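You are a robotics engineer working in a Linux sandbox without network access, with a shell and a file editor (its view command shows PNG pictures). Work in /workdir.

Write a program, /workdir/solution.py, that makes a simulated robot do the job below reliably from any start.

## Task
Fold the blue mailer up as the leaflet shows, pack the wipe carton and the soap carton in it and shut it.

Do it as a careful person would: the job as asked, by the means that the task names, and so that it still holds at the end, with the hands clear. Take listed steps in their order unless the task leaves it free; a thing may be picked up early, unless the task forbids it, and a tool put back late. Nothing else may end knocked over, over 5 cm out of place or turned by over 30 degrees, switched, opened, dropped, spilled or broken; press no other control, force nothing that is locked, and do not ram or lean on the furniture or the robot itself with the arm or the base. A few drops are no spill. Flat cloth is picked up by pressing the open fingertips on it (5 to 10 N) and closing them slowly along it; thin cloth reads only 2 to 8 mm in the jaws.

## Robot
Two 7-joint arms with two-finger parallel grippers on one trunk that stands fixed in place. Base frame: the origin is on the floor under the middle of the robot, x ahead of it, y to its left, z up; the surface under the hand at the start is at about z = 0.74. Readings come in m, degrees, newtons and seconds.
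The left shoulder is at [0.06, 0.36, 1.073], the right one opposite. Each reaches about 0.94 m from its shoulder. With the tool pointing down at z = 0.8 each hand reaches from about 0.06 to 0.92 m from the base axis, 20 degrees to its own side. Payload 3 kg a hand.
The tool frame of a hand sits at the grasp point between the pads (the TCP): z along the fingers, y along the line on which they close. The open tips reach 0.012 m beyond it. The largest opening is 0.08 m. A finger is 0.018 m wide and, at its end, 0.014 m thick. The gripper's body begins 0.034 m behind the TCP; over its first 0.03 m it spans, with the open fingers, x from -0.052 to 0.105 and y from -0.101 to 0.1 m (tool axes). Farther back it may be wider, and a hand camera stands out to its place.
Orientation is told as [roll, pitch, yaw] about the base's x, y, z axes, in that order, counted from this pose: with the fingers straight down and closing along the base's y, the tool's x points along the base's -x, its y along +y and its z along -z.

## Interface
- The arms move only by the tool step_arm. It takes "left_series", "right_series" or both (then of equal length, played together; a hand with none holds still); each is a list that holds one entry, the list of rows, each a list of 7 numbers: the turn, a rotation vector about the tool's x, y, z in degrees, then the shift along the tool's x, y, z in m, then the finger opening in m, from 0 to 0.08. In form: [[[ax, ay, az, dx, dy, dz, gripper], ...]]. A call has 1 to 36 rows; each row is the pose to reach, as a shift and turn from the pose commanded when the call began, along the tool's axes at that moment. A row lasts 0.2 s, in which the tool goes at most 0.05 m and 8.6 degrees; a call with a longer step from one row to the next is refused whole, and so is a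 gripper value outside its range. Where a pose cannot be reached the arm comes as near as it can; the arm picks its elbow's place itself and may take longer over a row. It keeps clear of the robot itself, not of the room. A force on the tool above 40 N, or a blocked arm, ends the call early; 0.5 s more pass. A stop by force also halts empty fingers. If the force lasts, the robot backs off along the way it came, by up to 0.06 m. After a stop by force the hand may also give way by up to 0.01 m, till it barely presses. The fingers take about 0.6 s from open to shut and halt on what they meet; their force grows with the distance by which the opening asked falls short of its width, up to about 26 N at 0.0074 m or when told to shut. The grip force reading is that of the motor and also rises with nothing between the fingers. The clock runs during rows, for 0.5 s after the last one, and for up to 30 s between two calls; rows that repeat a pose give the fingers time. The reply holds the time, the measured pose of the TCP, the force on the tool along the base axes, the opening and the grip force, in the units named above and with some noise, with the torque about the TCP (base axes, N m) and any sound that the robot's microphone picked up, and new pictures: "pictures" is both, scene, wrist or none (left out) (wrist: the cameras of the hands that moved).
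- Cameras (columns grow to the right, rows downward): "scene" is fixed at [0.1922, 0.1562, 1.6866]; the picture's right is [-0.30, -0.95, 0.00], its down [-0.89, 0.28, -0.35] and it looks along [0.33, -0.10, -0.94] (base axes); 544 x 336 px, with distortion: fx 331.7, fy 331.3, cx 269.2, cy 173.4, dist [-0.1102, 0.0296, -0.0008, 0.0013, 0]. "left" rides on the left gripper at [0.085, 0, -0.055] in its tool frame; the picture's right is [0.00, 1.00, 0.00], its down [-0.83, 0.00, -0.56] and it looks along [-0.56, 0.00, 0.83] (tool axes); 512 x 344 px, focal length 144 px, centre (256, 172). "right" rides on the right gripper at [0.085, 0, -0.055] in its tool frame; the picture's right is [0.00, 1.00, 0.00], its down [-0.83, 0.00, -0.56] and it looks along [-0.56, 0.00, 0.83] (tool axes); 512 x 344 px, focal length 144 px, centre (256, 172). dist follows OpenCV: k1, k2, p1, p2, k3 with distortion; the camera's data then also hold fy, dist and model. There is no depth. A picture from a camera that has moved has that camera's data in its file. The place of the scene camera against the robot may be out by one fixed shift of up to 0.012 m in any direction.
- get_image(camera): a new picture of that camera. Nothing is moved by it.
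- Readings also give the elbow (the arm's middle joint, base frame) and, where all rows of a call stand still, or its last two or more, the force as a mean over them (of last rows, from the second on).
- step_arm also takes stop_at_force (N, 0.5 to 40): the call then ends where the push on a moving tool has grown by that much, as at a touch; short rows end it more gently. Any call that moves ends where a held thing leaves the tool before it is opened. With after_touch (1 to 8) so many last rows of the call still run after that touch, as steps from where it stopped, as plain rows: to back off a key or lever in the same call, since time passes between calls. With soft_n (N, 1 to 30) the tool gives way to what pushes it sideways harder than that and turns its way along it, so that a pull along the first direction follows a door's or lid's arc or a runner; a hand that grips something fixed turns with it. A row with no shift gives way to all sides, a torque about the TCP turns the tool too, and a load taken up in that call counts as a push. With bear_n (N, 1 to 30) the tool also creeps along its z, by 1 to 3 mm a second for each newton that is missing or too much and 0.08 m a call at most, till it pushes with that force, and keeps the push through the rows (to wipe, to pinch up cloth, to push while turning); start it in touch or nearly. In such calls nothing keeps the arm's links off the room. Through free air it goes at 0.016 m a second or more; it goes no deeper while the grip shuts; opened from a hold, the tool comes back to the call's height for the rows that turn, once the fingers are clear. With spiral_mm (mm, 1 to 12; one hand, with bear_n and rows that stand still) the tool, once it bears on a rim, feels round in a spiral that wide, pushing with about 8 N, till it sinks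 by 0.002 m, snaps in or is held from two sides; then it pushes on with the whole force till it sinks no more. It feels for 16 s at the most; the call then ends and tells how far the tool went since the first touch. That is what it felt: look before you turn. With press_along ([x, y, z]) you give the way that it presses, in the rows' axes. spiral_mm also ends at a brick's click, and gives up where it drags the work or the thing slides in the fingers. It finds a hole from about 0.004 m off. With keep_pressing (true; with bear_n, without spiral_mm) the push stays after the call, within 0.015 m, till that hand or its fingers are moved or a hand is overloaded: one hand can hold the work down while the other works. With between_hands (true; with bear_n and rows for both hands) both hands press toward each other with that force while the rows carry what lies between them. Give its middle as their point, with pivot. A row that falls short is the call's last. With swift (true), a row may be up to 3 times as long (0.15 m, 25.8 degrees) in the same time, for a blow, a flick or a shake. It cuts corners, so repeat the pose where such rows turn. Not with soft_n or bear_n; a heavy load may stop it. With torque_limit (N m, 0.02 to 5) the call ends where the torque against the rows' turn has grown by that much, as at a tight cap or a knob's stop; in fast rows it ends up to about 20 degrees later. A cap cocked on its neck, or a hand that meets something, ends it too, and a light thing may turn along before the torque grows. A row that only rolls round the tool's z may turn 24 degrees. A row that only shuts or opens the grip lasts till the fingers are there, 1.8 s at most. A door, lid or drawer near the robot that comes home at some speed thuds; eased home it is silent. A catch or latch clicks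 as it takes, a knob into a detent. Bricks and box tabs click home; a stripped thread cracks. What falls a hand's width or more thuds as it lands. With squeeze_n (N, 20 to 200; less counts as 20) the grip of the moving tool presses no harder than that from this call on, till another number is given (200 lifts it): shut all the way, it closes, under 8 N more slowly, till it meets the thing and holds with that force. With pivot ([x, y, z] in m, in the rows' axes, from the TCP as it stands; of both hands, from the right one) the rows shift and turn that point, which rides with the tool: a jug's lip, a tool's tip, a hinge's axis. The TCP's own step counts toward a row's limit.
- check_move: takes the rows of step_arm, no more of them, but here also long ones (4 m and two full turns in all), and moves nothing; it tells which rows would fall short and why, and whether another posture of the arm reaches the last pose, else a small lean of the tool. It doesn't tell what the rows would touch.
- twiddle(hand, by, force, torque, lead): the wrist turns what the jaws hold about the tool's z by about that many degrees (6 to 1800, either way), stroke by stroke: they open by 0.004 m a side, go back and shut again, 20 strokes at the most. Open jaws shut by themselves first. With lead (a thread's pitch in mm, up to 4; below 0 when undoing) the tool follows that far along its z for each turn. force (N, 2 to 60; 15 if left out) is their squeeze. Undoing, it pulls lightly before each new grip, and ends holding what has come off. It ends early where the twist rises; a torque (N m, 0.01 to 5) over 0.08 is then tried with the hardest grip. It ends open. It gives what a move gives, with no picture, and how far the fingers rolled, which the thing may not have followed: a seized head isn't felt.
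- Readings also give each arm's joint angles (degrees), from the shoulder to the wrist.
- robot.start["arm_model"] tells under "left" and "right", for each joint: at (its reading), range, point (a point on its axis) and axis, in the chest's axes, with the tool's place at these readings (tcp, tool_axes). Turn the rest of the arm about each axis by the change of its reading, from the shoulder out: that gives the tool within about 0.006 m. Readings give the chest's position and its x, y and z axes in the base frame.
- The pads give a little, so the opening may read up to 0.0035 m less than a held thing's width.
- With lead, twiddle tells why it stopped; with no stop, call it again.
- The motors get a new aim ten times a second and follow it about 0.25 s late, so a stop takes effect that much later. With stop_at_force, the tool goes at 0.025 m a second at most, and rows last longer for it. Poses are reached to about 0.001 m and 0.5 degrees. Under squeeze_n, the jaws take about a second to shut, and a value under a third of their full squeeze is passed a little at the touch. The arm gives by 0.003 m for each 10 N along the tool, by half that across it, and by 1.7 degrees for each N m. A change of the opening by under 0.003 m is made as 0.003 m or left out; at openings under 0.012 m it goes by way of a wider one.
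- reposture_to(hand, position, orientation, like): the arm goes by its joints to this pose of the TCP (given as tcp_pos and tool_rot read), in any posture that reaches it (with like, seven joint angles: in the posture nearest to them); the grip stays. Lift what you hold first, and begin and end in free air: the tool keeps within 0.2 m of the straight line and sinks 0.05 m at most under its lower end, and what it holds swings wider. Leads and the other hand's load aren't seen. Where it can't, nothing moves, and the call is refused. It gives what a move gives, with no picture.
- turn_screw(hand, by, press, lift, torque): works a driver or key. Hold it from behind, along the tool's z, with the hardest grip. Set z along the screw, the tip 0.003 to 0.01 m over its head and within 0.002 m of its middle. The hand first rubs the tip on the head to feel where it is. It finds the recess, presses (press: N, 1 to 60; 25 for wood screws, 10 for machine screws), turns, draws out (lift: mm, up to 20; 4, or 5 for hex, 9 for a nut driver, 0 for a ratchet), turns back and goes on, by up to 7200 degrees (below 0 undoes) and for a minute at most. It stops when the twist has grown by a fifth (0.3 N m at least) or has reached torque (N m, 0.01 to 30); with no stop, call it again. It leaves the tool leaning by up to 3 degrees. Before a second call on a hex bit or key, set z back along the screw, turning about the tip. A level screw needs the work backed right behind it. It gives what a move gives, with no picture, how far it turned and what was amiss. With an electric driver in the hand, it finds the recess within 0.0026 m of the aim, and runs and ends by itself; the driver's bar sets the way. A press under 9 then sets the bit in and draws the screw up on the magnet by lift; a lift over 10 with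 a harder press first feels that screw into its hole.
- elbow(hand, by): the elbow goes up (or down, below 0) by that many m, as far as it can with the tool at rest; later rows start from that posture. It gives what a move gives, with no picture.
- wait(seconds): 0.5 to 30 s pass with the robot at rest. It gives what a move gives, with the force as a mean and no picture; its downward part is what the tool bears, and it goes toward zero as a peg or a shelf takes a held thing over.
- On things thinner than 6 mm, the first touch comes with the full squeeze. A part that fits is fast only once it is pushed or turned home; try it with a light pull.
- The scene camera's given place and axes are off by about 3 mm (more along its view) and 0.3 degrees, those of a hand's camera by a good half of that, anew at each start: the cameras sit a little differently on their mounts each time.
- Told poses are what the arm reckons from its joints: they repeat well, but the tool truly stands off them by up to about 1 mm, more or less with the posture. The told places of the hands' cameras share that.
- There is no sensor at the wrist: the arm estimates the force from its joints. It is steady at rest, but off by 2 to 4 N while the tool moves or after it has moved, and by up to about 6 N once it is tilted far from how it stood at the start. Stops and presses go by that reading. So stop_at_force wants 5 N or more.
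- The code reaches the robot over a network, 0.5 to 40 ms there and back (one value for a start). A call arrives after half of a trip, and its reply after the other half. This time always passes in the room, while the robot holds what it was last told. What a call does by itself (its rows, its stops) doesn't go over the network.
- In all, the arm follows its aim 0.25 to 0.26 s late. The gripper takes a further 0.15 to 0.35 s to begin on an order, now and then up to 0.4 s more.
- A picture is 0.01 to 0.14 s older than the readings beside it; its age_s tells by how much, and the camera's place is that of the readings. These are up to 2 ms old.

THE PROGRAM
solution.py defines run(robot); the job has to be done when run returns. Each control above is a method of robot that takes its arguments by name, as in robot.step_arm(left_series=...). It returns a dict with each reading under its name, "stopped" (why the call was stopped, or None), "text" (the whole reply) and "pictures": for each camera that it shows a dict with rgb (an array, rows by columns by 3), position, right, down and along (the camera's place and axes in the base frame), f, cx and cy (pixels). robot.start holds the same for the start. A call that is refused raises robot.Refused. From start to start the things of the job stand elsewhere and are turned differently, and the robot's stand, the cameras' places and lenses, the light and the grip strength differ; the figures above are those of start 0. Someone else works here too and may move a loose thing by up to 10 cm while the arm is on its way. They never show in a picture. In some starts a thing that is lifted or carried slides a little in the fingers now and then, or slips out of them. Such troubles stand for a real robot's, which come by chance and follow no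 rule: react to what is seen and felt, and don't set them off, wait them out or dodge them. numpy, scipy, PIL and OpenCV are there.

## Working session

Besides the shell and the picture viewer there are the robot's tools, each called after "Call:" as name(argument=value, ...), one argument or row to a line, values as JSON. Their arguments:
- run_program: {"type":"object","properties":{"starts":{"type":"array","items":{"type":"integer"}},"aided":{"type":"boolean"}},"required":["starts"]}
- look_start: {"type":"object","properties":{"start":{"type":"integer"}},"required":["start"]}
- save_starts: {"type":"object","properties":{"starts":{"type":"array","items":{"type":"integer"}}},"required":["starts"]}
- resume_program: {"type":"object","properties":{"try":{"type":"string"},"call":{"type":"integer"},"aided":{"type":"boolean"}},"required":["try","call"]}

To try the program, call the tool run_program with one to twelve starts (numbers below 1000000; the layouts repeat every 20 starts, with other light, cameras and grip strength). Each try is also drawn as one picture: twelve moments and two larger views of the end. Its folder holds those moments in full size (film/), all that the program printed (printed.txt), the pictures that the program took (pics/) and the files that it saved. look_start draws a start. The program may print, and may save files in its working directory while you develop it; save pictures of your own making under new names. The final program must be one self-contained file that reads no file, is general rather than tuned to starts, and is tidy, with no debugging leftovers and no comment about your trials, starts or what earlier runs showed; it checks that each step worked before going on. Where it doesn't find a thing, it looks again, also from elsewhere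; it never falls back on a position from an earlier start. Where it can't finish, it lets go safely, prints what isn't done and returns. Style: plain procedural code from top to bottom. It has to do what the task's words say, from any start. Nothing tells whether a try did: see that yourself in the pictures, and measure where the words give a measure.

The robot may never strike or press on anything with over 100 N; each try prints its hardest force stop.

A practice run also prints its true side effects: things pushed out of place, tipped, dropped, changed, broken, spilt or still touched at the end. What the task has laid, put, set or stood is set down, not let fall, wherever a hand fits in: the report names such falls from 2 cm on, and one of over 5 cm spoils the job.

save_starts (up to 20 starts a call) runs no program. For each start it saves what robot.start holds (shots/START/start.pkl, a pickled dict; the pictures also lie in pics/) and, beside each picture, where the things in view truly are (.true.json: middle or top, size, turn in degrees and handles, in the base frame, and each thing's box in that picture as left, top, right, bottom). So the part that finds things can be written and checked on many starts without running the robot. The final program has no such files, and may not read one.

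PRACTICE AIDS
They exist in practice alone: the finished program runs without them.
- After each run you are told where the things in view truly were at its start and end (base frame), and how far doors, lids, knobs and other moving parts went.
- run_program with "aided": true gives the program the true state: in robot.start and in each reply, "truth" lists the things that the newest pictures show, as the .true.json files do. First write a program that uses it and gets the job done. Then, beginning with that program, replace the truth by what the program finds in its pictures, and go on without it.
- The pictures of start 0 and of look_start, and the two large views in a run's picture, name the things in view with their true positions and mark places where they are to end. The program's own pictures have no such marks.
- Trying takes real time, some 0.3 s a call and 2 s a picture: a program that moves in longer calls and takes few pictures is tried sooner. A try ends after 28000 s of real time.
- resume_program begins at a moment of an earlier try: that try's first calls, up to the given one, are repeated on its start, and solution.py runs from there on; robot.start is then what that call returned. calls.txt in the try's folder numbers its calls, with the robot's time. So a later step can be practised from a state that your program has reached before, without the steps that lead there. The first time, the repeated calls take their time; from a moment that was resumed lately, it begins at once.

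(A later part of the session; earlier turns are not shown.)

```bash
cd /workdir && sed -n 780,1140p solution.py
```

```text
    side = 1 if S["origin"][1] + 4 * S["heading"] > 20 else -1
    crease(BACK_CREASE, "back", side, 138, route([(120, 200, 230, -30)], side, 30, 40))


# ---------------------------------------------------------------- ears and side walls

BACK_EAR = [(52, 215, 50, -88, 15, 0), (49, 141, 22, -83, 24, -4), (13, 142, 26, -75, 21, -6), (-2, 113, 29, -49, 12, -2),
            (-4, 76, 32, -24, 2, -2), (7, 46, 30, -8, 2, -2), (18, 19, 29, -11, 4, -5)]
FRONT_EAR = [(-95, 145, 80, -25, 5, 0), (-95, 141, 18, -25, 13, 0), (-64, 149, 18, -25, 16, -3), (-43, 146, 21, -25, 12, -10),
             (-20, 126, 27, -25, 5, -11), (-12, 103, 26, -22, 0, -6), (-24, 72, 22, -12, -9, -4)]
SIDE_WALL = dict(creases=["outer+", "top+", "inner+"], corner=(-1, -1), gap=0, push=6, way_in=[], keys=[
    (3, 3, 0.3, 0.3, -14, 235, 4.5, -84.7, 0, 11),
    (12, 9, 3, 3, -14, 235, 4.5, -84.7, 12, 4),
    (25, 19, 6, 6, -14, 235, 5, -90, 18, 0),
    (45, 39, 6, 6, -14, 235, 8, -90, 15, 0),
    (60, 54, 6, 6, -14, 235, 18, -90, 10, 0)])
# Rows of the inner fingertip's v and z, the hand's roll and its opening.
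ROLL_OVER = [(114, 105, 0, 0), (106, 99, -38, 80), (78, 90, -36, 80), (68, 78, -21, 66)]
ROLL_DOWN = [ROLL_OVER[-1], (66, 72, -20, 43), (63, 51, -8, 44), (62.5, 23, 0, 44), (82, 22, 0, 23), (77, 22, 0, 29)]


def fold_ears(side):
    """Fold the back ear and then the front ear of one side in."""
    centre_mailer()
    worker, holder = hands_of(side)
    spot = (0, 185 if side > 0 else 170, -90, 14, 75)
    back, front = route(BACK_EAR, side, 80), route(FRONT_EAR, side)
    get_ready({worker: back + front, holder: [pressing(side, spot)]})
    press_down(side, spot, (0, 0, -16))
    move({worker: route(BACK_EAR[:1], side, 80, 35) + dwell(back[1:], 4.5)})
    move({worker: route(BACK_EAR[5:3:-1] + [(-8, 90, 34, -20, 3, -2)], side, 80, 12) + route([(-20, 100, 90, -10, 3, -2)], side, 80, 25)
          + route(FRONT_EAR[:2], side, 0, 20)})
    move({worker: dwell(front[2:], 4.5) + route(FRONT_EAR[5:3:-1] + [(-20, 150, 30, 0, 0, -10)], side, step=12)})
    let_go(side, spot)


def astride(side, v, z, roll=0, gap=44, step=8):
    """The pose of fingers that stand astride a side wall, with the tip of the inner one at v and z."""
    return pose((-6, v, z), 0, 2, roll, gap, (0, -gap / 2, 0), side, step)


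def on_front(side, z=40, gap=0, step=20):
    """The holding hand's pose with the front wall between its fingers."""
    return pose((-64, 58, z), -90, 18, 0, gap, side=-side, step=step)


def roll_side_wall(side):
    """Raise a side flap, roll its inner wall down over the ears and press its tabs into their slots.

    The other hand holds the front wall, and then, while no side wall does so yet, it keeps the back wall upright."""
    worker, holder = hands_of(side)
    raised = min(S["seen"].get("outer+" if side > 0 else "outer-", 0), 50)
    if raised < 12:
        centre_mailer()
    loose = not {"outer+", "outer-"} & set(S["angles"])
    slant = S["seen"]["back"] + 0.7 * S["seen"]["lid"]

    def on_tuck(wall, gap, back=0, bend=0):
        return gripping(dict(back=wall, lid=bend, tuck=bend), (280, 60), 215, gap, -side, back)

    over = route([(0, 150, 103, -45, 3)], side) + [astride(side, *key) for key in between(ROLL_OVER)]
    down = [astride(side, *key) for key in between(ROLL_DOWN)]
    get_ready({worker: (sweep(SIDE_WALL, 3, 60, side) + over + down)[::3], holder: [on_front(side)]})
    move({holder: [on_front(side, 100, 60, 40)]})
    check_place(worker)
    move({holder: [on_front(side, 40, 60)]}, jolts=0)
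    move({holder: [on_front(side)]})
    expect(1 < opening(holder) < 6, "the front wall is not between the fingers")
    if raised < 12:
        move({holder: [pushing(holder, on_front(side, step=1), -0.5 * edge_push(SIDE_WALL, side)[1] - [0, 0, 10])]})
        raise_flap(SIDE_WALL, side, 60)
    else:
        over = route([(0, 265, 110, -90), (0, 265, raised + 15, -90)], side, 0, 30) + sweep(SIDE_WALL, raised, 60, side) + over
    move({worker: dwell(over, 1), holder: [on_front(side, step=1)]})
    if loose:
        move({holder: [on_front(side, 40, 60)]})
        move({holder: [on_front(side, 100, 60), on_tuck(slant, 80, 70), on_tuck(slant, 80)]})
        move({holder: [on_tuck(slant, 0)]})
        expect(1 < opening(holder) < 6, "the tuck flap is not between the fingers")
        move({holder: [on_tuck(90, 0, 0, 3)]})
    move({worker: down}, jolts=1)
    move({holder: [on_tuck(87.5, 0, 0, 3) if loose else on_front(side, 40, 7)]})   # leave the side wall room between the ends
    lock_side_wall(side)
    move({holder: [on_tuck(88, 60, 0, 2) if loose else on_front(side, 40, 50)]})
    move({holder: [back_off(holder)]})


def lock_side_wall(side):
    """Squeeze the doubled wall shut and press it down with the palm till both tabs have clicked home.

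    The hand rises as it squeezes, so that the tabs ride over the floor, and then eases its grip to bring them over their slots."""
    hand = hands_of(side)[0]

    def at(z, width, gap, step=3):
        return (*astride(side, 104.5 - width, z, 0, width)[:2], gap, step)

    for eased in (7.5, 8.5, 6, 8):
        move({hand: dwell([at(22, 20, 0)], 0.6) + dwell([at(26, 11, 0, 1.5)], 0.6)})
        move({hand: [at(25, 10, eased)]})
        move({hand: dwell([at(13, 10, eased, 1)], 1)})
        move({hand: dwell([at(13, 12, 23)], 1) + [at(22, 12, 23, 1.5), at(13, 12, 23), at(13, 12, 23), at(22, 24, 27)]})
        if S["clicks"] >= 2:
            break
    move({hand: dwell([at(24, 50, 60, 8)], 0.6) + [at(110, 50, 60, 20)]})


# ---------------------------------------------------------------- packing

LANE = 275   # this far from the mailer's middle a hand gets past the wing of the lid


def find_carton(name):
    """Where a carton lies. If the last look missed it, look from higher up and from above each side of the table."""
    for side, place in product((1, -1), ((-20, 250, 290), (120, 300, 290), (-20, 380, 290))):
        if name not in S["cartons"]:
            hand = hands_of(side)[0]
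            move({hand: [above(parked(hand), 130), pose(place, -45, gap=80, side=side)]})
            spot = spot_carton(name, [photo(hand), photo("scene")])
            move({hand: [above(parked(hand), 130), parked(hand)]})
            if spot is not None:
                S["cartons"][name] = spot
    expect(name in S["cartons"], f"the {name} cannot be found")
    return S["cartons"][name]


def over_carton(spot, side):
    """The u, v and heading, mirrored for that side, of a hand that takes a carton across its width."""
    u, v = in_box_frame(*spot[:2])
    return u, side * v, (side * (spot[2] - S["heading"]) + 150) % 180 - 150


def room_wanted(u, v, heading):
    """How far the mailer has to go aside for a hand to come down here."""
    hand = np.array([(0, y) for y in range(-90, 91, 30)] + [(-90, 0), (-45, 0), (35, 0)]) @ turn("z", heading)[:2, :2].T + [u, v]
    card = np.array([(64, y) for y in range(0, 151, 15)] + [(x, 105) for x in range(-66, 67, 22)])
    return next(way for way in range(0, 999, 10) if np.linalg.norm(hand[:, None] + [0, way] - card, axis=2).min() > 42)


def lane_wanted(u, v, side):
    """How far the mailer has to go aside for a carton that lies here to be carried past the lid over bare table."""
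    lane = np.array([(x, side * (LANE + 20), 0) for x in np.linspace(-28, max(u - 70, 0), 6)]) @ S["axes"].T + S["origin"]
    return next(way for way in range(0, 999, 10) if LANE - way < v + 10 or on_table(lane - side * way * S["axes"][:, 1]).all())


def pack(name, slot):
    """Lay a carton lengthwise in the mailer, `slot` to the left of its middle.

    A long carton nudges the foot of the lid on its way in, so that it ends at the back wall and leaves the tuck flap room."""
    spot = find_carton(name)
    side = 1 if in_box_frame(*spot[:2])[1] > 0 else -1
    (hand, idle), width, slid = hands_of(side), CARTONS[name][1], 0
    way = max(room_wanted(*over_carton(spot, side)), lane_wanted(*over_carton(spot, side)[:2], side))
    if way:
        slide_mailer(*(S["origin"] - side * (way + 15) * S["axes"][:, 1])[:2], S["heading"])

    def at(z, gap, step, least=0):
        u, v, heading = over_carton(spot, side)
        return pose((u, max(v, least), z), heading, gap=gap, at=(-LEAD, 0, 0), side=side, step=step)

    def in_slot(u, z, gap, step):
        return pose((u - slid, side * slot, z), 0, 3, gap=gap, side=side, step=step)

    def carry(poses):
        move({hand: poses}, jolts=0, squeeze_n=24)   # a hard grip crushes a carton
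        expect(abs(opening(hand) - width) < 6, f"the {name} is not in the hand")

    gate = pose((-28, LANE, 90), 0, 3, side=side, step=25)
    get_ready({hand: [at(130, 80, 40, LANE), at(6, 80, 20), gate, in_slot(0, 23, 0, 6)]})
    move({hand: [at(130, 80, 40, LANE)]})
    for height in (110, 60, 32, 32, 32):
        move({hand: [at(height, 80, 30)]})
        before, spot = spot, spot_again(name, spot, photo(hand))
        expect(not room_wanted(*over_carton(spot, side)), f"the {name} lies too near the mailer")
        if height == 32 and np.linalg.norm((spot - before)[:2]) < 4:
            break
    move({hand: [at(28, 80, 20), at(6, 80, 6)]}, jolts=0)
    carry([at(6, 0, 20)])
    check_place(idle)
    try:
        carry([at(40, 0, 15), at(45, 0, 25, LANE), gate])
        check_place(idle)
        slid = slid_by(name, hand)
        expect(abs(slid) < 12, f"the {name} has slid in the hand")
        carry([in_slot(-16, 90, 0, 25), in_slot(-8, 82, 0, 6), in_slot(5, 82, 0, 3), in_slot(2.5, 82, 0, 3), in_slot(2.5, 23, 0, 6)])
    except Trouble:
        move({hand: dwell([above(S[hand], S["table"] + 110 - S[hand][0][2])], 1)})
        if opening(hand) > width - 6:   # still in the hand: put it back
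            carry([gate, at(45, 0, 25, LANE), at(40, 0, 25), at(8, 0, 8)])
        raise
    move({hand: [in_slot(2.5, 23, width + 9, 6)]})
    move({hand: [in_slot(-5, 100, width + 9, 25), pose((-25, 120, 140), 0, 3, gap=width + 9, side=side, step=25)]}, squeeze_n=200)


# ---------------------------------------------------------------- the lid

TUCK = dict(creases=["back", "tuck"], gap=0, keys=[
    (20, 89, 20, 300, 64, 0, -5, -10, -60),
    (60, 89, 60, 296, 64, 0, 5, -15, -60),
    (100, 89, 100, 300, 64, 0, 20, -15, -62),
    (135, 89, 135, 293, 68, 0, 29, -17, -66),
    (165, 89, 165, 294, 70, 0, 35, -17, -70)])
WING = dict(creases=["back", "wing+"], gap=0, keys=[
    (-25, 89, -25, 178, 130, 0, -112, 72, 0),
    (30, 89, 30, 178, 133, 0, -100, 72, 0),
    (80, 89, 80, 178, 130, 0, -90, 74, 0),
    (100, 89, 100, 178, 148, 0, -90, 76, 0),
    (160, 89, 160, 178, 138, 0, -95, 80, 0)])
# Rows of the lid's angle, the hand's roll and its opening.
LID = [(0, 0, 80), (15, 12, 80), (30, 20, 80), (58, 0, 80), (58, 0, 64), (59, 8, 47), (67, 20, 49), (79, 6, 66), (83, 0, 80), (89, 0, 80)]


def bearing(side, v, z=63.8, step=1):
    """The holding hand's pose with its open fingertips on top of the front wall."""
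    return pose((-65, v, z), 0, 15, 0, 80, side=-side, step=step)


def bear_on_front(side, v):
    holder = hands_of(side)[1]
    check_place(holder)
    move({holder: route([(-90, 200, 130, -60, 5)], -side, 80, 40) + [bearing(side, v, 110, 40), bearing(side, v, 75, 15)]}, jolts=0)
    move({holder: [bearing(side, v, 68, 7), pushing(holder, bearing(side, v), (0, 0, -19))]})
    expect(measured(holder)[0][2] - S[holder][0][2] > 3, "the front wall is not under the fingers")


def leave_front(side, v):
    move({hands_of(side)[1]: [bearing(side, v, step=2), bearing(side, v, 110, 20)] + route([(-90, 200, 130, -60, 5)], -side, 80, 40)})


def bend_tuck():
    """Turn the tuck flap forward between the fingers, then push it on down."""
    def at(angle, gap, back=0):
        return gripping(dict(back=89, tuck=angle), (290, 64), 245, gap, 1, back, 90)

    if S["seen"]["tuck"] < 30:
        centre_mailer()
    way_in = route([(-60, 240, 240, -20, 0, -20), (20, 200, 290, 20, -35, -50)], 1, 60, 40)
    get_ready({"left": way_in + [at(0, 60, 60), at(0, 0), at(45, 0), at(85, 0)] + sweep(TUCK, 20, 157)[::3], "right": [bearing(1, 35)]})
    move({"left": way_in + [at(0, 60, 60)]})
    bear_on_front(1, 35)
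    if S["seen"]["tuck"] < 30:
        move({"left": [at(0, 60)]})
        move({"left": [at(0, 0)]})
        move({"left": dwell([at(angle, 0) for angle in range(5, 90, 5)], 1)})
        move({"left": [at(75, 40)]})
        move({"left": [at(60, 40, 55)]})
    move({"left": [above(at(45, 0, 55), 30)] + sweep(TUCK, 20, 24, 1, 25)})
    move({"left": dwell(sweep(TUCK, 24, 157), 5) + sweep(TUCK, 157, 70, 1, 12)})
    move({"left": [back_off("left", 110), way_in[0]]})
    leave_front(1, 35)


def bend_wing(side):
    worker, holder = hands_of(side)
    way_in = route([(40, 240, 150, -100, 45), (110, 185, 125, -112, 72)], side, 0, 35)
    get_ready({worker: way_in + sweep(WING, -25, 157, side)[::3], holder: [bearing(side, 20)]})
    move({worker: way_in})
    bear_on_front(side, 20)
    move({worker: dwell(sweep(WING, -25, 157, side, 12), 5) + sweep(WING, 157, 100, side, 12)})
    move({worker: [back_off(worker, 110)]})
    leave_front(side, 20)


def shut_lid():
    """With the fingers astride the lid's end, bring it down, squeeze the tuck flap in past the front wall and press it home."""
    def at(angle, roll, gap, step=8):
        axes, shift = panel_frames(dict(back=90.5, lid=angle))["lid"]
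        return pose(axes @ [205, 10, -1.5] + shift, -90, 0, roll, gap, (0, gap / 2, 0), 1, step)

    first = np.clip(S["seen"]["lid"], 0, 54) if S["seen"]["lid"] > 15 else 0
    keys = [(first, min(first, 15), 80)] + [key for key in LID if key[0] >= first]
    place, *rest = at(*keys[0], 15)
    start = (place + S["axes"] @ [7, 0, 9], *rest)
    way_in = route([(10, 150, 230, -90)], 1, 80, 40) + [above(start, 78), start]
    get_ready({"left": way_in + [at(*key) for key in keys]})
    move({"left": way_in[:-1]})
    check_place("right")
    move({"left": [way_in[-1], at(*keys[0], 2)]})
    for pair in zip(keys, keys[1:]):
        move({"left": [at(*key) for key in between(pair)]})
    move({"left": dwell([at(93 - S["failures"] % 2, 0, 80, 1)], 3)})   # lightly: after a hard press the lid springs up again
    move({"left": [at(87, 0, 80, 0.4), above(at(87, 0, 80), 100)]})


# ---------------------------------------------------------------- the job

def find_mailer():
    """Find the flat blank, and let it show how the cameras sit."""
    early = [view_of(camera, picture) for camera, picture in S["robot"].start["pictures"].items()]
    set_box(*MIDDLE)
    search_mailer(early, range(-180, 180, 15))
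    if fit_mailer(early, {})[2] < 0.4:
        set_box(*MIDDLE)   # not seen yet: the hands look for it from both sides of the middle
    first = S["origin"]
    look()
    S["table views"] = S["views"] + early
    calibrate(S["table views"] if np.linalg.norm(S["origin"] - first) < 8 else S["views"])


def on_side(angles, mark):
    return {name + mark: angle for name, angle in angles.items()}


EARS = {"front ear": 85, "back ear": 85}
WALL = {"outer": 90, "top": 90, "inner": 90}
# What to do, how, the angles that it leaves, and what has to be seen or heard at least.
STEPS = [
    ("raise the front wall", raise_front_wall, (), {"front": 32}, {"front": 14}),
    ("crease the front wall", crease_front_wall, (), {"front": 84, "front ear+": 0, "front ear-": 0}, {"front": 72}),
    ("raise the back wall", raise_back_wall, (), {"back": 45, "lid": 0, "tuck": 0}, {"back": 25}),
    ("crease the back wall", crease_back_wall, (), {"back": 75}, {"back": 66}),
    ("fold the left ears", fold_ears, (1,), on_side(EARS, "+"), {"front ear+": 45, "back ear+": 45}),
    ("fold the right ears", fold_ears, (-1,), on_side(EARS, "-"), {"front ear-": 45, "back ear-": 45}),
    ("roll the right wall", roll_side_wall, (-1,), on_side(WALL, "-") | {"front": 90, "back": 89}, {"outer-": 78, "clicks": 2}),
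    ("roll the left wall", roll_side_wall, (1,), on_side(WALL, "+"), {"outer+": 78, "clicks": 2}),
    ("pack the wipe carton", pack, ("wipe carton", 34), {}, {"wipe carton": True}),
    ("pack the soap carton", pack, ("soap carton", -34), {}, {"soap carton": True}),
    ("bend the tuck flap", bend_tuck, (), {"tuck": 91}, {"tuck": 60}),
    ("bend the left wing", bend_wing, (1,), {"wing+": 90}, {"wing+": 60}),
    ("bend the right wing", bend_wing, (-1,), {"wing-": 90}, {"wing-": 60}),
    ("shut the lid", shut_lid, (), {"lid": 90}, {"lid": 86, "shut": True}),
]


def carry_out(what, step, arguments, angles, least):
    """Do a step and look whether it worked; try again if it did not."""
    S["clicks"] = 0
    for failures in range(5):
        S["failures"] = failures
        try:
            step(*arguments)
        except (Trouble, S["robot"].Refused) as trouble:
            print(f"Trying to {what}: {trouble}")
            get_clear()
        look(angles)
        found = S["seen"] | {"clicks": S["clicks"], "shut": is_shut(S["views"])} | {name: is_packed(name, S["views"]) for name in CARTONS}
        if all(found[name] >= value for name, value in least.items()):
            S["angles"] = S["angles"] | angles
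            return
    raise Trouble("it did not work in five tries")


def run(robot):
    S.update(robot=robot, last=robot.start, table=740.0, angles={}, clicks=0, errors=dict.fromkeys(CAMERAS, np.zeros(6)))
    for hand in HANDS:
        S[hand] = (*measured(hand), 80)
    left = list(STEPS)
    try:
        find_mailer()
        while left:
            carry_out(*left[0])
            left.pop(0)
        print("The mailer is folded, packed and shut.")
    except (Trouble, robot.Refused) as trouble:
        print(f"Stopped: {trouble}. Not done: {', '.join(step[0] for step in left)}.")
```

Call:
run_program(
  starts=[400,401,402,403,404,405,406,407,408,409],
)

```text
start 400: the program ran to its end; ended at 849 s after 405 calls; force stops 0; side effects: none; picture: runs/078_start400/film.png
truly, at the start (base frame, m): blue mailer middle [0.433, 0.153, 0.741], turned -115.0 degrees; wipe carton middle [0.698, 0.298, 0.749], turned -179.0 degrees; blue mailer inside top [0.437, 0.152, 0.743], turned -115.0 degrees; soap carton middle [0.604, -0.175, 0.749], turned -128.0 degrees; blue mailer left outer wall middle [0.489, 0.276, 0.741], turned to 0.0 degrees (shut 90.0, open 0.0); blue mailer left wall top middle [0.504, 0.308, 0.741], turned to 0.0 degrees (shut 90.0, open 0.0); blue mailer left inner wall middle [0.518, 0.339, 0.741], turned to 0.0 degrees (shut 90.0, open 0.0); blue mailer left front ear middle [0.401, 0.31, 0.741], turned to -0.0 degrees (shut 90.0, open 0.0); blue mailer left back ear middle [0.572, 0.231, 0.741], turned to 0.0 degrees (shut 90.0, open 0.0); blue mailer right lid wing middle [0.558, -0.031, 0.741], turned to 0.0 degrees (shut 90.0, open 0.0); blue mailer front wall middle [0.346, 0.193, 0.741], turned to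 0.0 degrees (shut 90.0, open 0.0); blue mailer tuck flap middle [0.687, 0.036, 0.741], turned to -0.0 degrees (shut 90.0, open 0.0); blue mailer back wall middle [0.52, 0.113, 0.741], turned to -0.0 degrees (shut 90.0, open 0.0); yellow t-shirt middle [0.571, 0.499, 0.772], its own corners (two of the hem, then the upper outer ends) [[0.492, 0.495, 0.741], [0.564, 0.503, 0.741], [0.62, 0.401, 0.741], [0.516, 0.576, 0.741]], the middle of its top edge [0.655, 0.477, 0.745], 20% lying open; blue mailer lid middle [0.605, 0.074, 0.741], turned to -0.0 degrees (shut 90.0, open 0.0); blue mailer left lid wing middle [0.655, 0.178, 0.741], turned to 0.0 degrees (shut 90.0, open 0.0)
truly, at the end (base frame, m): blue mailer left wall top middle [0.426, 0.101, 0.805], turned to 89.3 degrees (shut 90.0, open 0.0); blue mailer right wall top middle [0.427, -0.1, 0.805], turned to 88.6 degrees (shut 90.0, open 0.0); blue mailer left outer wall middle [0.426, 0.104, 0.773], turned to 89.6 degrees (shut 90.0, open 0.0); blue mailer right outer wall middle [0.427, -0.103, 0.773], turned to 89.6 degrees (shut 90.0, open 0.0); blue mailer left inner wall middle [0.426, 0.097, 0.774], turned to 90.0 degrees (shut 90.0, open 0.0); blue mailer right inner wall middle [0.427, -0.096, 0.774], turned to 90.7 degrees (shut 90.0, open 0.0); blue mailer lid middle [0.427, 0.0, 0.802], turned to 90.9 degrees (shut 90.0, open 0.0); blue mailer front wall middle [0.362, 0.0, 0.773], turned to 89.3 degrees (shut 90.0, open 0.0); blue mailer back wall middle [0.49, 0.001, 0.773], turned to 91.1 degrees (shut 90.0, open 0.0); yellow t-shirt middle [0.571, 0.499, 0.772], its own corners (two of the hem, then the upper outer ends) [[0.492, 0.495, 0.741], [0.564, 0.503, 0.741], [0.62, 0.401, 0.741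], [0.516, 0.576, 0.741]], the middle of its top edge [0.655, 0.477, 0.745], 20% lying open
truly, parts that move: blue mailer left outer wall turns from 90 (shut) to 0 (open) degrees: 0 at the start, 0 to 89.9 on the way, 89.6 at the end; blue mailer left wall top turns from 90 (shut) to 0 (open) degrees: 0 at the start, -0.4 to 97.8 on the way, 89.3 at the end; blue mailer left inner wall turns from 90 (shut) to 0 (open) degrees: 0 at the start, 0 to 106.7 on the way, 90 at the end; blue mailer left front ear turns from 90 (shut) to 0 (open) degrees: -0 at the start, -14.6 to 143.4 on the way, 89.6 at the end; blue mailer left back ear turns from 90 (shut) to 0 (open) degrees: 0 at the start, -2.4 to 144.1 on the way, 89.6 at the end; blue mailer right lid wing turns from 90 (shut) to 0 (open) degrees: 0 at the start, 0 to 156 on the way, 90.6 at the end; blue mailer front wall turns from 90 (shut) to 0 (open) degrees: 0 at the start, 0 to 143.2 on the way, 89.3 at the end; blue mailer tuck flap turns from 90 (shut) to 0 (open) degrees: -0 at the start, -1.1 to 154.8 on the way, 90.6 at the end
The mailer is folded, packed and shut.

start 401: the program ran to its end; ended at 761 s after 358 calls; force stops 0; side effects: none; picture: runs/078_start401/film.png
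truly, at the start (base frame, m): blue mailer middle [0.437, -0.04, 0.741], turned -78.0 degrees; wipe carton middle [0.692, 0.226, 0.749], turned 105.0 degrees; blue mailer inside top [0.441, -0.039, 0.743], turned -78.0 degrees; soap carton middle [0.655, -0.265, 0.749], turned 4.0 degrees; blue mailer left lid wing middle [0.6, 0.112, 0.741], turned to 0.0 degrees (shut 90.0, open 0.0); blue mailer tuck flap middle [0.711, 0.018, 0.741], turned to -0.0 degrees (shut 90.0, open 0.0); blue mailer left back ear middle [0.503, 0.105, 0.741], turned to 0.0 degrees (shut 90.0, open 0.0); blue mailer right inner wall middle [0.479, -0.24, 0.741], turned to 0.0 degrees (shut 90.0, open 0.0); blue mailer lid middle [0.622, -0.001, 0.741], turned to -0.0 degrees (shut 90.0, open 0.0); yellow t-shirt middle [0.571, 0.4, 0.772], its own corners (two of the hem, then the upper outer ends) [[0.492, 0.395, 0.741], [0.564, 0.404, 0.741], [0.62, 0.301, 0.741], [0.516, 0.476, 0.741]], the middle of its top edge [0.655, 0.377, 0.745], 20% lying open; blue mailer right wall top middle [0.472, -0.206, 0.741], turned to 0.0 degrees (shut 90.0, open 0.0); blue mailer right outer wall middle [0.465, -0.172, 0.741], turned to 0.0 degrees (shut 90.0, open 0.0); blue mailer right front ear middle [0.371, -0.185, 0.741], turned to -0.0 degrees (shut 90.0, open 0.0); blue mailer back wall middle [0.531, -0.02, 0.741], turned to -0.0 degrees (shut 90.0, open 0.0); blue mailer right back ear middle [0.556, -0.147, 0.741], turned to 0.0 degrees (shut 90.0, open 0.0); mailer leaflet middle [0.881, -0.04, 0.873], turned -91.0 degrees
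truly, at the end (base frame, m): blue mailer left wall top middle [0.437, 0.078, 0.805], turned to 88.8 degrees (shut 90.0, open 0.0); blue mailer right wall top middle [0.439, -0.122, 0.805], turned to 88.2 degrees (shut 90.0, open 0.0); blue mailer left outer wall middle [0.437, 0.081, 0.773], turned to 89.6 degrees (shut 90.0, open 0.0); blue mailer right outer wall middle [0.439, -0.126, 0.773], turned to 89.6 degrees (shut 90.0, open 0.0); blue mailer left inner wall middle [0.437, 0.074, 0.774], turned to 90.5 degrees (shut 90.0, open 0.0); blue mailer left lid wing middle [0.437, 0.069, 0.779], turned to 91.3 degrees (shut 90.0, open 0.0); blue mailer right inner wall middle [0.439, -0.118, 0.774], turned to 91.1 degrees (shut 90.0, open 0.0); yellow t-shirt middle [0.571, 0.4, 0.772], its own corners (two of the hem, then the upper outer ends) [[0.492, 0.395, 0.741], [0.564, 0.404, 0.741], [0.62, 0.301, 0.741], [0.516, 0.476, 0.741]], the middle of its top edge [0.655, 0.377, 0.745], 20% lying open; blue mailer lid middle [0.438, -0.022, 0.802], turned to 90.9 degrees (shut 90.0, open 0.0); blue mailer front wall middle [0.374, -0.023, 0.773], turned to 89.3 degrees (shut 90.0, open 0.0)
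truly, parts that move: blue mailer left lid wing turns from 90 (shut) to 0 (open) degrees: 0 at the start, 0 to 156.9 on the way, 91.3 at the end; blue mailer tuck flap turns from 90 (shut) to 0 (open) degrees: -0 at the start, -1.1 to 155.3 on the way, 90.4 at the end; blue mailer left back ear turns from 90 (shut) to 0 (open) degrees: 0 at the start, -3.2 to 144.5 on the way, 89.6 at the end; blue mailer right inner wall turns from 90 (shut) to 0 (open) degrees: 0 at the start, 0 to 110.7 on the way, 91.1 at the end; blue mailer lid turns from 90 (shut) to 0 (open) degrees: -0 at the start, -3.6 to 90.9 on the way, 90.9 at the end; blue mailer right wall top turns from 90 (shut) to 0 (open) degrees: 0 at the start, -0.3 to 95.8 on the way, 88.2 at the end; blue mailer right outer wall turns from 90 (shut) to 0 (open) degrees: 0 at the start, 0 to 90 on the way, 89.6 at the end; blue mailer right front ear turns from 90 (shut) to 0 (open) degrees: -0 at the start, -14 to 142.7 on the way, 89.6 at the end
The mailer is folded, packed and shut.

start 402: the program ran to its end; ended at 820 s after 393 calls; force stops 0; side effects: none; picture: runs/078_start402/film.png
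truly, at the start (base frame, m): blue mailer middle [0.413, 0.049, 0.741], turned -89.0 degrees; wipe carton middle [0.625, 0.256, 0.749], turned 5.0 degrees; blue mailer inside top [0.417, 0.049, 0.743], turned -89.0 degrees; soap carton middle [0.554, -0.228, 0.749], turned -51.0 degrees; blue mailer left inner wall middle [0.411, 0.253, 0.741], turned to 0.0 degrees (shut 90.0, open 0.0); blue mailer left wall top middle [0.411, 0.219, 0.741], turned to 0.0 degrees (shut 90.0, open 0.0); blue mailer left back ear middle [0.506, 0.178, 0.741], turned to 0.0 degrees (shut 90.0, open 0.0); blue mailer left outer wall middle [0.412, 0.184, 0.741], turned to 0.0 degrees (shut 90.0, open 0.0); blue mailer left lid wing middle [0.603, 0.166, 0.741], turned to 0.0 degrees (shut 90.0, open 0.0); yellow t-shirt middle [0.521, 0.45, 0.772], its own corners (two of the hem, then the upper outer ends) [[0.442, 0.445, 0.741], [0.514, 0.454, 0.741], [0.57, 0.351, 0.741], [0.466, 0.526, 0.741]], the middle of its top edge [0.605, 0.427, 0.745], 20% lying open; blue mailer left front ear middle [0.318, 0.177, 0.741], turned to -0.0 degrees (shut 90.0, open 0.0); blue mailer back wall middle [0.509, 0.05, 0.741], turned to -0.0 degrees (shut 90.0, open 0.0); blue mailer right lid wing middle [0.605, -0.065, 0.741], turned to 0.0 degrees (shut 90.0, open 0.0); blue mailer lid middle [0.603, 0.051, 0.741], turned to 0.0 degrees (shut 90.0, open 0.0); blue mailer right back ear middle [0.509, -0.079, 0.741], turned to 0.0 degrees (shut 90.0, open 0.0); blue mailer front wall middle [0.318, 0.048, 0.741], turned to 0.0 degrees (shut 90.0, open 0.0)
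truly, at the end (base frame, m): blue mailer right wall top middle [0.425, -0.101, 0.805], turned to 88.0 degrees (shut 90.0, open 0.0); blue mailer left wall top middle [0.425, 0.099, 0.804], turned to 90.5 degrees (shut 90.0, open 0.0); blue mailer right outer wall middle [0.425, -0.105, 0.773], turned to 89.6 degrees (shut 90.0, open 0.0); blue mailer left outer wall middle [0.425, 0.102, 0.773], turned to 89.6 degrees (shut 90.0, open 0.0); blue mailer left lid wing middle [0.424, 0.091, 0.78], turned to 89.2 degrees (shut 90.0, open 0.0); blue mailer right inner wall middle [0.425, -0.098, 0.774], turned to 91.4 degrees (shut 90.0, open 0.0); blue mailer left inner wall middle [0.425, 0.095, 0.773], turned to 88.9 degrees (shut 90.0, open 0.0); yellow t-shirt middle [0.521, 0.45, 0.772], its own corners (two of the hem, then the upper outer ends) [[0.442, 0.445, 0.741], [0.514, 0.454, 0.741], [0.57, 0.351, 0.741], [0.466, 0.526, 0.741]], the middle of its top edge [0.605, 0.427, 0.745], 20% lying open; blue mailer lid middle [0.425, -0.001, 0.803], turned to 90.3 degrees (shut 90.0, open 0.0); blue mailer tuck flap middle [0.364, -0.001, 0.774], turned to 89.9 degrees (shut 90.0, open 0.0); blue mailer front wall middle [0.361, -0.001, 0.773], turned to 89.4 degrees (shut 90.0, open 0.0); blue mailer back wall middle [0.488, -0.001, 0.773], turned to 91.0 degrees (shut 90.0, open 0.0)
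truly, parts that move: blue mailer left inner wall turns from 90 (shut) to 0 (open) degrees: 0 at the start, 0 to 98.1 on the way, 88.9 at the end; blue mailer left wall top turns from 90 (shut) to 0 (open) degrees: 0 at the start, -0.4 to 98 on the way, 90.5 at the end; blue mailer left back ear turns from 90 (shut) to 0 (open) degrees: 0 at the start, -3.1 to 142.6 on the way, 89.6 at the end; blue mailer left outer wall turns from 90 (shut) to 0 (open) degrees: 0 at the start, 0 to 89.9 on the way, 89.6 at the end; blue mailer left lid wing turns from 90 (shut) to 0 (open) degrees: 0 at the start, 0 to 153.8 on the way, 89.2 at the end; blue mailer left front ear turns from 90 (shut) to 0 (open) degrees: -0 at the start, -15.5 to 144.2 on the way, 89.6 at the end; blue mailer back wall turns from 90 (shut) to 0 (open) degrees: -0 at the start, -0 to 136.6 on the way, 91 at the end; blue mailer right lid wing turns from 90 (shut) to 0 (open) degrees: 0 at the start, 0 to 155.2 on the way, 90.1 at the end
The mailer is folded, packed and shut.

start 403: the program ran to its end; ended at 813 s after 382 calls; force stops 0; side effects: none; picture: runs/078_start403/film.png
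truly, at the start (base frame, m): blue mailer middle [0.379, -0.013, 0.741], turned -94.0 degrees; wipe carton middle [0.594, 0.216, 0.749], turned -157.0 degrees; blue mailer inside top [0.383, -0.013, 0.743], turned -94.0 degrees; soap carton middle [0.636, -0.252, 0.749], turned 11.0 degrees; yellow t-shirt middle [0.521, 0.4, 0.772], its own corners (two of the hem, then the upper outer ends) [[0.442, 0.395, 0.741], [0.514, 0.404, 0.741], [0.57, 0.301, 0.741], [0.466, 0.476, 0.741]], the middle of its top edge [0.605, 0.377, 0.745], 20% lying open; blue mailer right lid wing middle [0.562, -0.14, 0.741], turned to 0.0 degrees (shut 90.0, open 0.0); blue mailer right back ear middle [0.465, -0.147, 0.741], turned to 0.0 degrees (shut 90.0, open 0.0); blue mailer left lid wing middle [0.577, 0.09, 0.741], turned to 0.0 degrees (shut 90.0, open 0.0); blue mailer left back ear middle [0.481, 0.11, 0.741], turned to 0.0 degrees (shut 90.0, open 0.0); blue mailer left inner wall middle [0.392, 0.191, 0.741], turned to 0.0 degrees (shut 90.0, open 0.0); blue mailer left wall top middle [0.39, 0.157, 0.741], turned to 0.0 degrees (shut 90.0, open 0.0); blue mailer right inner wall middle [0.366, -0.217, 0.741], turned to 0.0 degrees (shut 90.0, open 0.0); blue mailer right wall top middle [0.369, -0.183, 0.741], turned to 0.0 degrees (shut 90.0, open 0.0); blue mailer left outer wall middle [0.388, 0.122, 0.741], turned to 0.0 degrees (shut 90.0, open 0.0); blue mailer right outer wall middle [0.371, -0.148, 0.741], turned to 0.0 degrees (shut 90.0, open 0.0); blue mailer lid middle [0.568, -0.025, 0.741], turned to -0.0 degrees (shut 90.0, open 0.0)
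truly, at the end (base frame, m): blue mailer right wall top middle [0.439, -0.122, 0.805], turned to 87.5 degrees (shut 90.0, open 0.0); blue mailer left wall top middle [0.44, 0.079, 0.805], turned to 88.4 degrees (shut 90.0, open 0.0); blue mailer right outer wall middle [0.439, -0.125, 0.773], turned to 89.6 degrees (shut 90.0, open 0.0); blue mailer left outer wall middle [0.44, 0.082, 0.773], turned to 89.6 degrees (shut 90.0, open 0.0); blue mailer right inner wall middle [0.439, -0.118, 0.774], turned to 91.9 degrees (shut 90.0, open 0.0); blue mailer right lid wing middle [0.439, -0.114, 0.779], turned to 89.7 degrees (shut 90.0, open 0.0); blue mailer left inner wall middle [0.44, 0.075, 0.774], turned to 90.9 degrees (shut 90.0, open 0.0); yellow t-shirt middle [0.521, 0.4, 0.772], its own corners (two of the hem, then the upper outer ends) [[0.442, 0.395, 0.741], [0.514, 0.404, 0.741], [0.57, 0.301, 0.741], [0.466, 0.476, 0.741]], the middle of its top edge [0.605, 0.377, 0.745], 20% lying open; blue mailer lid middle [0.44, -0.022, 0.802], turned to 90.9 degrees (shut 90.0, open 0.0); blue mailer front wall middle [0.376, -0.021, 0.773], turned to 89.2 degrees (shut 90.0, open 0.0)
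truly, parts that move: blue mailer right lid wing turns from 90 (shut) to 0 (open) degrees: 0 at the start, 0 to 154.1 on the way, 89.7 at the end; blue mailer right back ear turns from 90 (shut) to 0 (open) degrees: 0 at the start, -1.2 to 144.1 on the way, 89.6 at the end; blue mailer left lid wing turns from 90 (shut) to 0 (open) degrees: 0 at the start, 0 to 155.5 on the way, 90.6 at the end; blue mailer left back ear turns from 90 (shut) to 0 (open) degrees: 0 at the start, -3 to 142.9 on the way, 89.6 at the end; blue mailer left inner wall turns from 90 (shut) to 0 (open) degrees: 0 at the start, 0 to 110 on the way, 90.9 at the end; blue mailer left wall top turns from 90 (shut) to 0 (open) degrees: 0 at the start, -0.3 to 98.1 on the way, 88.4 at the end; blue mailer right inner wall turns from 90 (shut) to 0 (open) degrees: 0 at the start, 0 to 110.4 on the way, 91.9 at the end; blue mailer right wall top turns from 90 (shut) to 0 (open) degrees: 0 at the start, -0.4 to 97.5 on the way, 87.5 at the end
The mailer is folded, packed and shut.

start 404: the program ran to its end; ended at 832 s after 427 calls; force stops 0; side effects: none; picture: runs/078_start404/film.png
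truly, at the start (base frame, m): blue mailer middle [0.432, -0.017, 0.741], turned -80.0 degrees; wipe carton middle [0.589, 0.221, 0.749], turned -157.0 degrees; blue mailer inside top [0.436, -0.016, 0.743], turned -80.0 degrees; soap carton middle [0.623, -0.259, 0.749], turned -78.0 degrees; blue mailer left lid wing middle [0.6, 0.13, 0.741], turned to 0.0 degrees (shut 90.0, open 0.0); blue mailer left back ear middle [0.502, 0.126, 0.741], turned to 0.0 degrees (shut 90.0, open 0.0); blue mailer lid middle [0.619, 0.016, 0.741], turned to -0.0 degrees (shut 90.0, open 0.0); blue mailer tuck flap middle [0.708, 0.032, 0.741], turned to -0.0 degrees (shut 90.0, open 0.0); yellow t-shirt middle [0.571, 0.4, 0.772], its own corners (two of the hem, then the upper outer ends) [[0.492, 0.395, 0.741], [0.564, 0.404, 0.741], [0.62, 0.301, 0.741], [0.516, 0.476, 0.741]], the middle of its top edge [0.655, 0.377, 0.745], 20% lying open; blue mailer right back ear middle [0.548, -0.127, 0.741], turned to 0.0 degrees (shut 90.0, open 0.0); blue mailer right inner wall middle [0.468, -0.218, 0.741], turned to 0.0 degrees (shut 90.0, open 0.0); blue mailer back wall middle [0.526, 0.0, 0.741], turned to -0.0 degrees (shut 90.0, open 0.0); blue mailer right wall top middle [0.462, -0.184, 0.741], turned to 0.0 degrees (shut 90.0, open 0.0); blue mailer right outer wall middle [0.456, -0.15, 0.741], turned to 0.0 degrees (shut 90.0, open 0.0); blue mailer left wall top middle [0.402, 0.15, 0.741], turned to 0.0 degrees (shut 90.0, open 0.0); blue mailer left outer wall middle [0.409, 0.116, 0.741], turned to 0.0 degrees (shut 90.0, open 0.0)
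truly, at the end (base frame, m): blue mailer right wall top middle [0.425, -0.099, 0.805], turned to 88.3 degrees (shut 90.0, open 0.0); blue mailer left wall top middle [0.424, 0.102, 0.805], turned to 89.5 degrees (shut 90.0, open 0.0); blue mailer right outer wall middle [0.425, -0.102, 0.773], turned to 89.6 degrees (shut 90.0, open 0.0); blue mailer left outer wall middle [0.424, 0.105, 0.773], turned to 89.6 degrees (shut 90.0, open 0.0); blue mailer right lid wing middle [0.425, -0.09, 0.779], turned to 90.2 degrees (shut 90.0, open 0.0); blue mailer right inner wall middle [0.425, -0.095, 0.774], turned to 91.1 degrees (shut 90.0, open 0.0); blue mailer left lid wing middle [0.424, 0.094, 0.779], turned to 90.0 degrees (shut 90.0, open 0.0); blue mailer left inner wall middle [0.424, 0.098, 0.774], turned to 89.8 degrees (shut 90.0, open 0.0); yellow t-shirt middle [0.571, 0.4, 0.772], its own corners (two of the hem, then the upper outer ends) [[0.492, 0.395, 0.741], [0.564, 0.404, 0.741], [0.62, 0.301, 0.741], [0.516, 0.476, 0.741]], the middle of its top edge [0.655, 0.377, 0.745], 20% lying open; blue mailer lid middle [0.425, 0.002, 0.803], turned to 90.3 degrees (shut 90.0, open 0.0); blue mailer front wall middle [0.36, 0.001, 0.773], turned to 89.3 degrees (shut 90.0, open 0.0); blue mailer back wall middle [0.488, 0.002, 0.773], turned to 91.1 degrees (shut 90.0, open 0.0)
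truly, parts that move: blue mailer left lid wing turns from 90 (shut) to 0 (open) degrees: 0 at the start, 0 to 154.8 on the way, 90 at the end; blue mailer left back ear turns from 90 (shut) to 0 (open) degrees: 0 at the start, -3 to 143.4 on the way, 89.6 at the end; blue mailer lid turns from 90 (shut) to 0 (open) degrees: -0 at the start, -3.7 to 90.3 on the way, 90.3 at the end; blue mailer tuck flap turns from 90 (shut) to 0 (open) degrees: -0 at the start, -1.1 to 154.9 on the way, 90.2 at the end; blue mailer right back ear turns from 90 (shut) to 0 (open) degrees: 0 at the start, -1.2 to 143.4 on the way, 89.6 at the end; blue mailer right inner wall turns from 90 (shut) to 0 (open) degrees: 0 at the start, 0 to 109.1 on the way, 91.1 at the end; blue mailer back wall turns from 90 (shut) to 0 (open) degrees: -0 at the start, -0 to 136.6 on the way, 91.1 at the end; blue mailer right wall top turns from 90 (shut) to 0 (open) degrees: 0 at the start, -0.3 to 96.6 on the way, 88.3 at the end
The mailer is folded, packed and shut.

start 405: the program ran to its end; ended at 764 s after 370 calls; force stops 1, the hardest at 40 N; side effects: none; picture: runs/078_start405/film.png
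truly, at the start (base frame, m): blue mailer middle [0.448, 0.064, 0.741], turned -94.0 degrees; wipe carton middle [0.628, 0.271, 0.749], turned -6.0 degrees; blue mailer inside top [0.452, 0.063, 0.743], turned -94.0 degrees; soap carton middle [0.682, -0.211, 0.749], turned -59.0 degrees; blue mailer right inner wall middle [0.434, -0.14, 0.741], turned to 0.0 degrees (shut 90.0, open 0.0); blue mailer right wall top middle [0.436, -0.106, 0.741], turned to 0.0 degrees (shut 90.0, open 0.0); blue mailer right back ear middle [0.533, -0.071, 0.741], turned to 0.0 degrees (shut 90.0, open 0.0); blue mailer right outer wall middle [0.439, -0.071, 0.741], turned to 0.0 degrees (shut 90.0, open 0.0); yellow t-shirt middle [0.571, 0.45, 0.772], its own corners (two of the hem, then the upper outer ends) [[0.492, 0.445, 0.741], [0.564, 0.454, 0.741], [0.62, 0.351, 0.741], [0.516, 0.526, 0.741]], the middle of its top edge [0.655, 0.427, 0.745], 20% lying open; blue mailer left inner wall middle [0.461, 0.267, 0.741], turned to 0.0 degrees (shut 90.0, open 0.0); blue mailer left wall top middle [0.459, 0.233, 0.741], turned to 0.0 degrees (shut 90.0, open 0.0); blue mailer left back ear middle [0.55, 0.186, 0.741], turned to 0.0 degrees (shut 90.0, open 0.0); blue mailer left outer wall middle [0.457, 0.198, 0.741], turned to 0.0 degrees (shut 90.0, open 0.0); blue mailer right lid wing middle [0.63, -0.064, 0.741], turned to 0.0 degrees (shut 90.0, open 0.0); blue mailer right front ear middle [0.345, -0.058, 0.741], turned to -0.0 degrees (shut 90.0, open 0.0); blue mailer left lid wing middle [0.646, 0.166, 0.741], turned to 0.0 degrees (shut 90.0, open 0.0)
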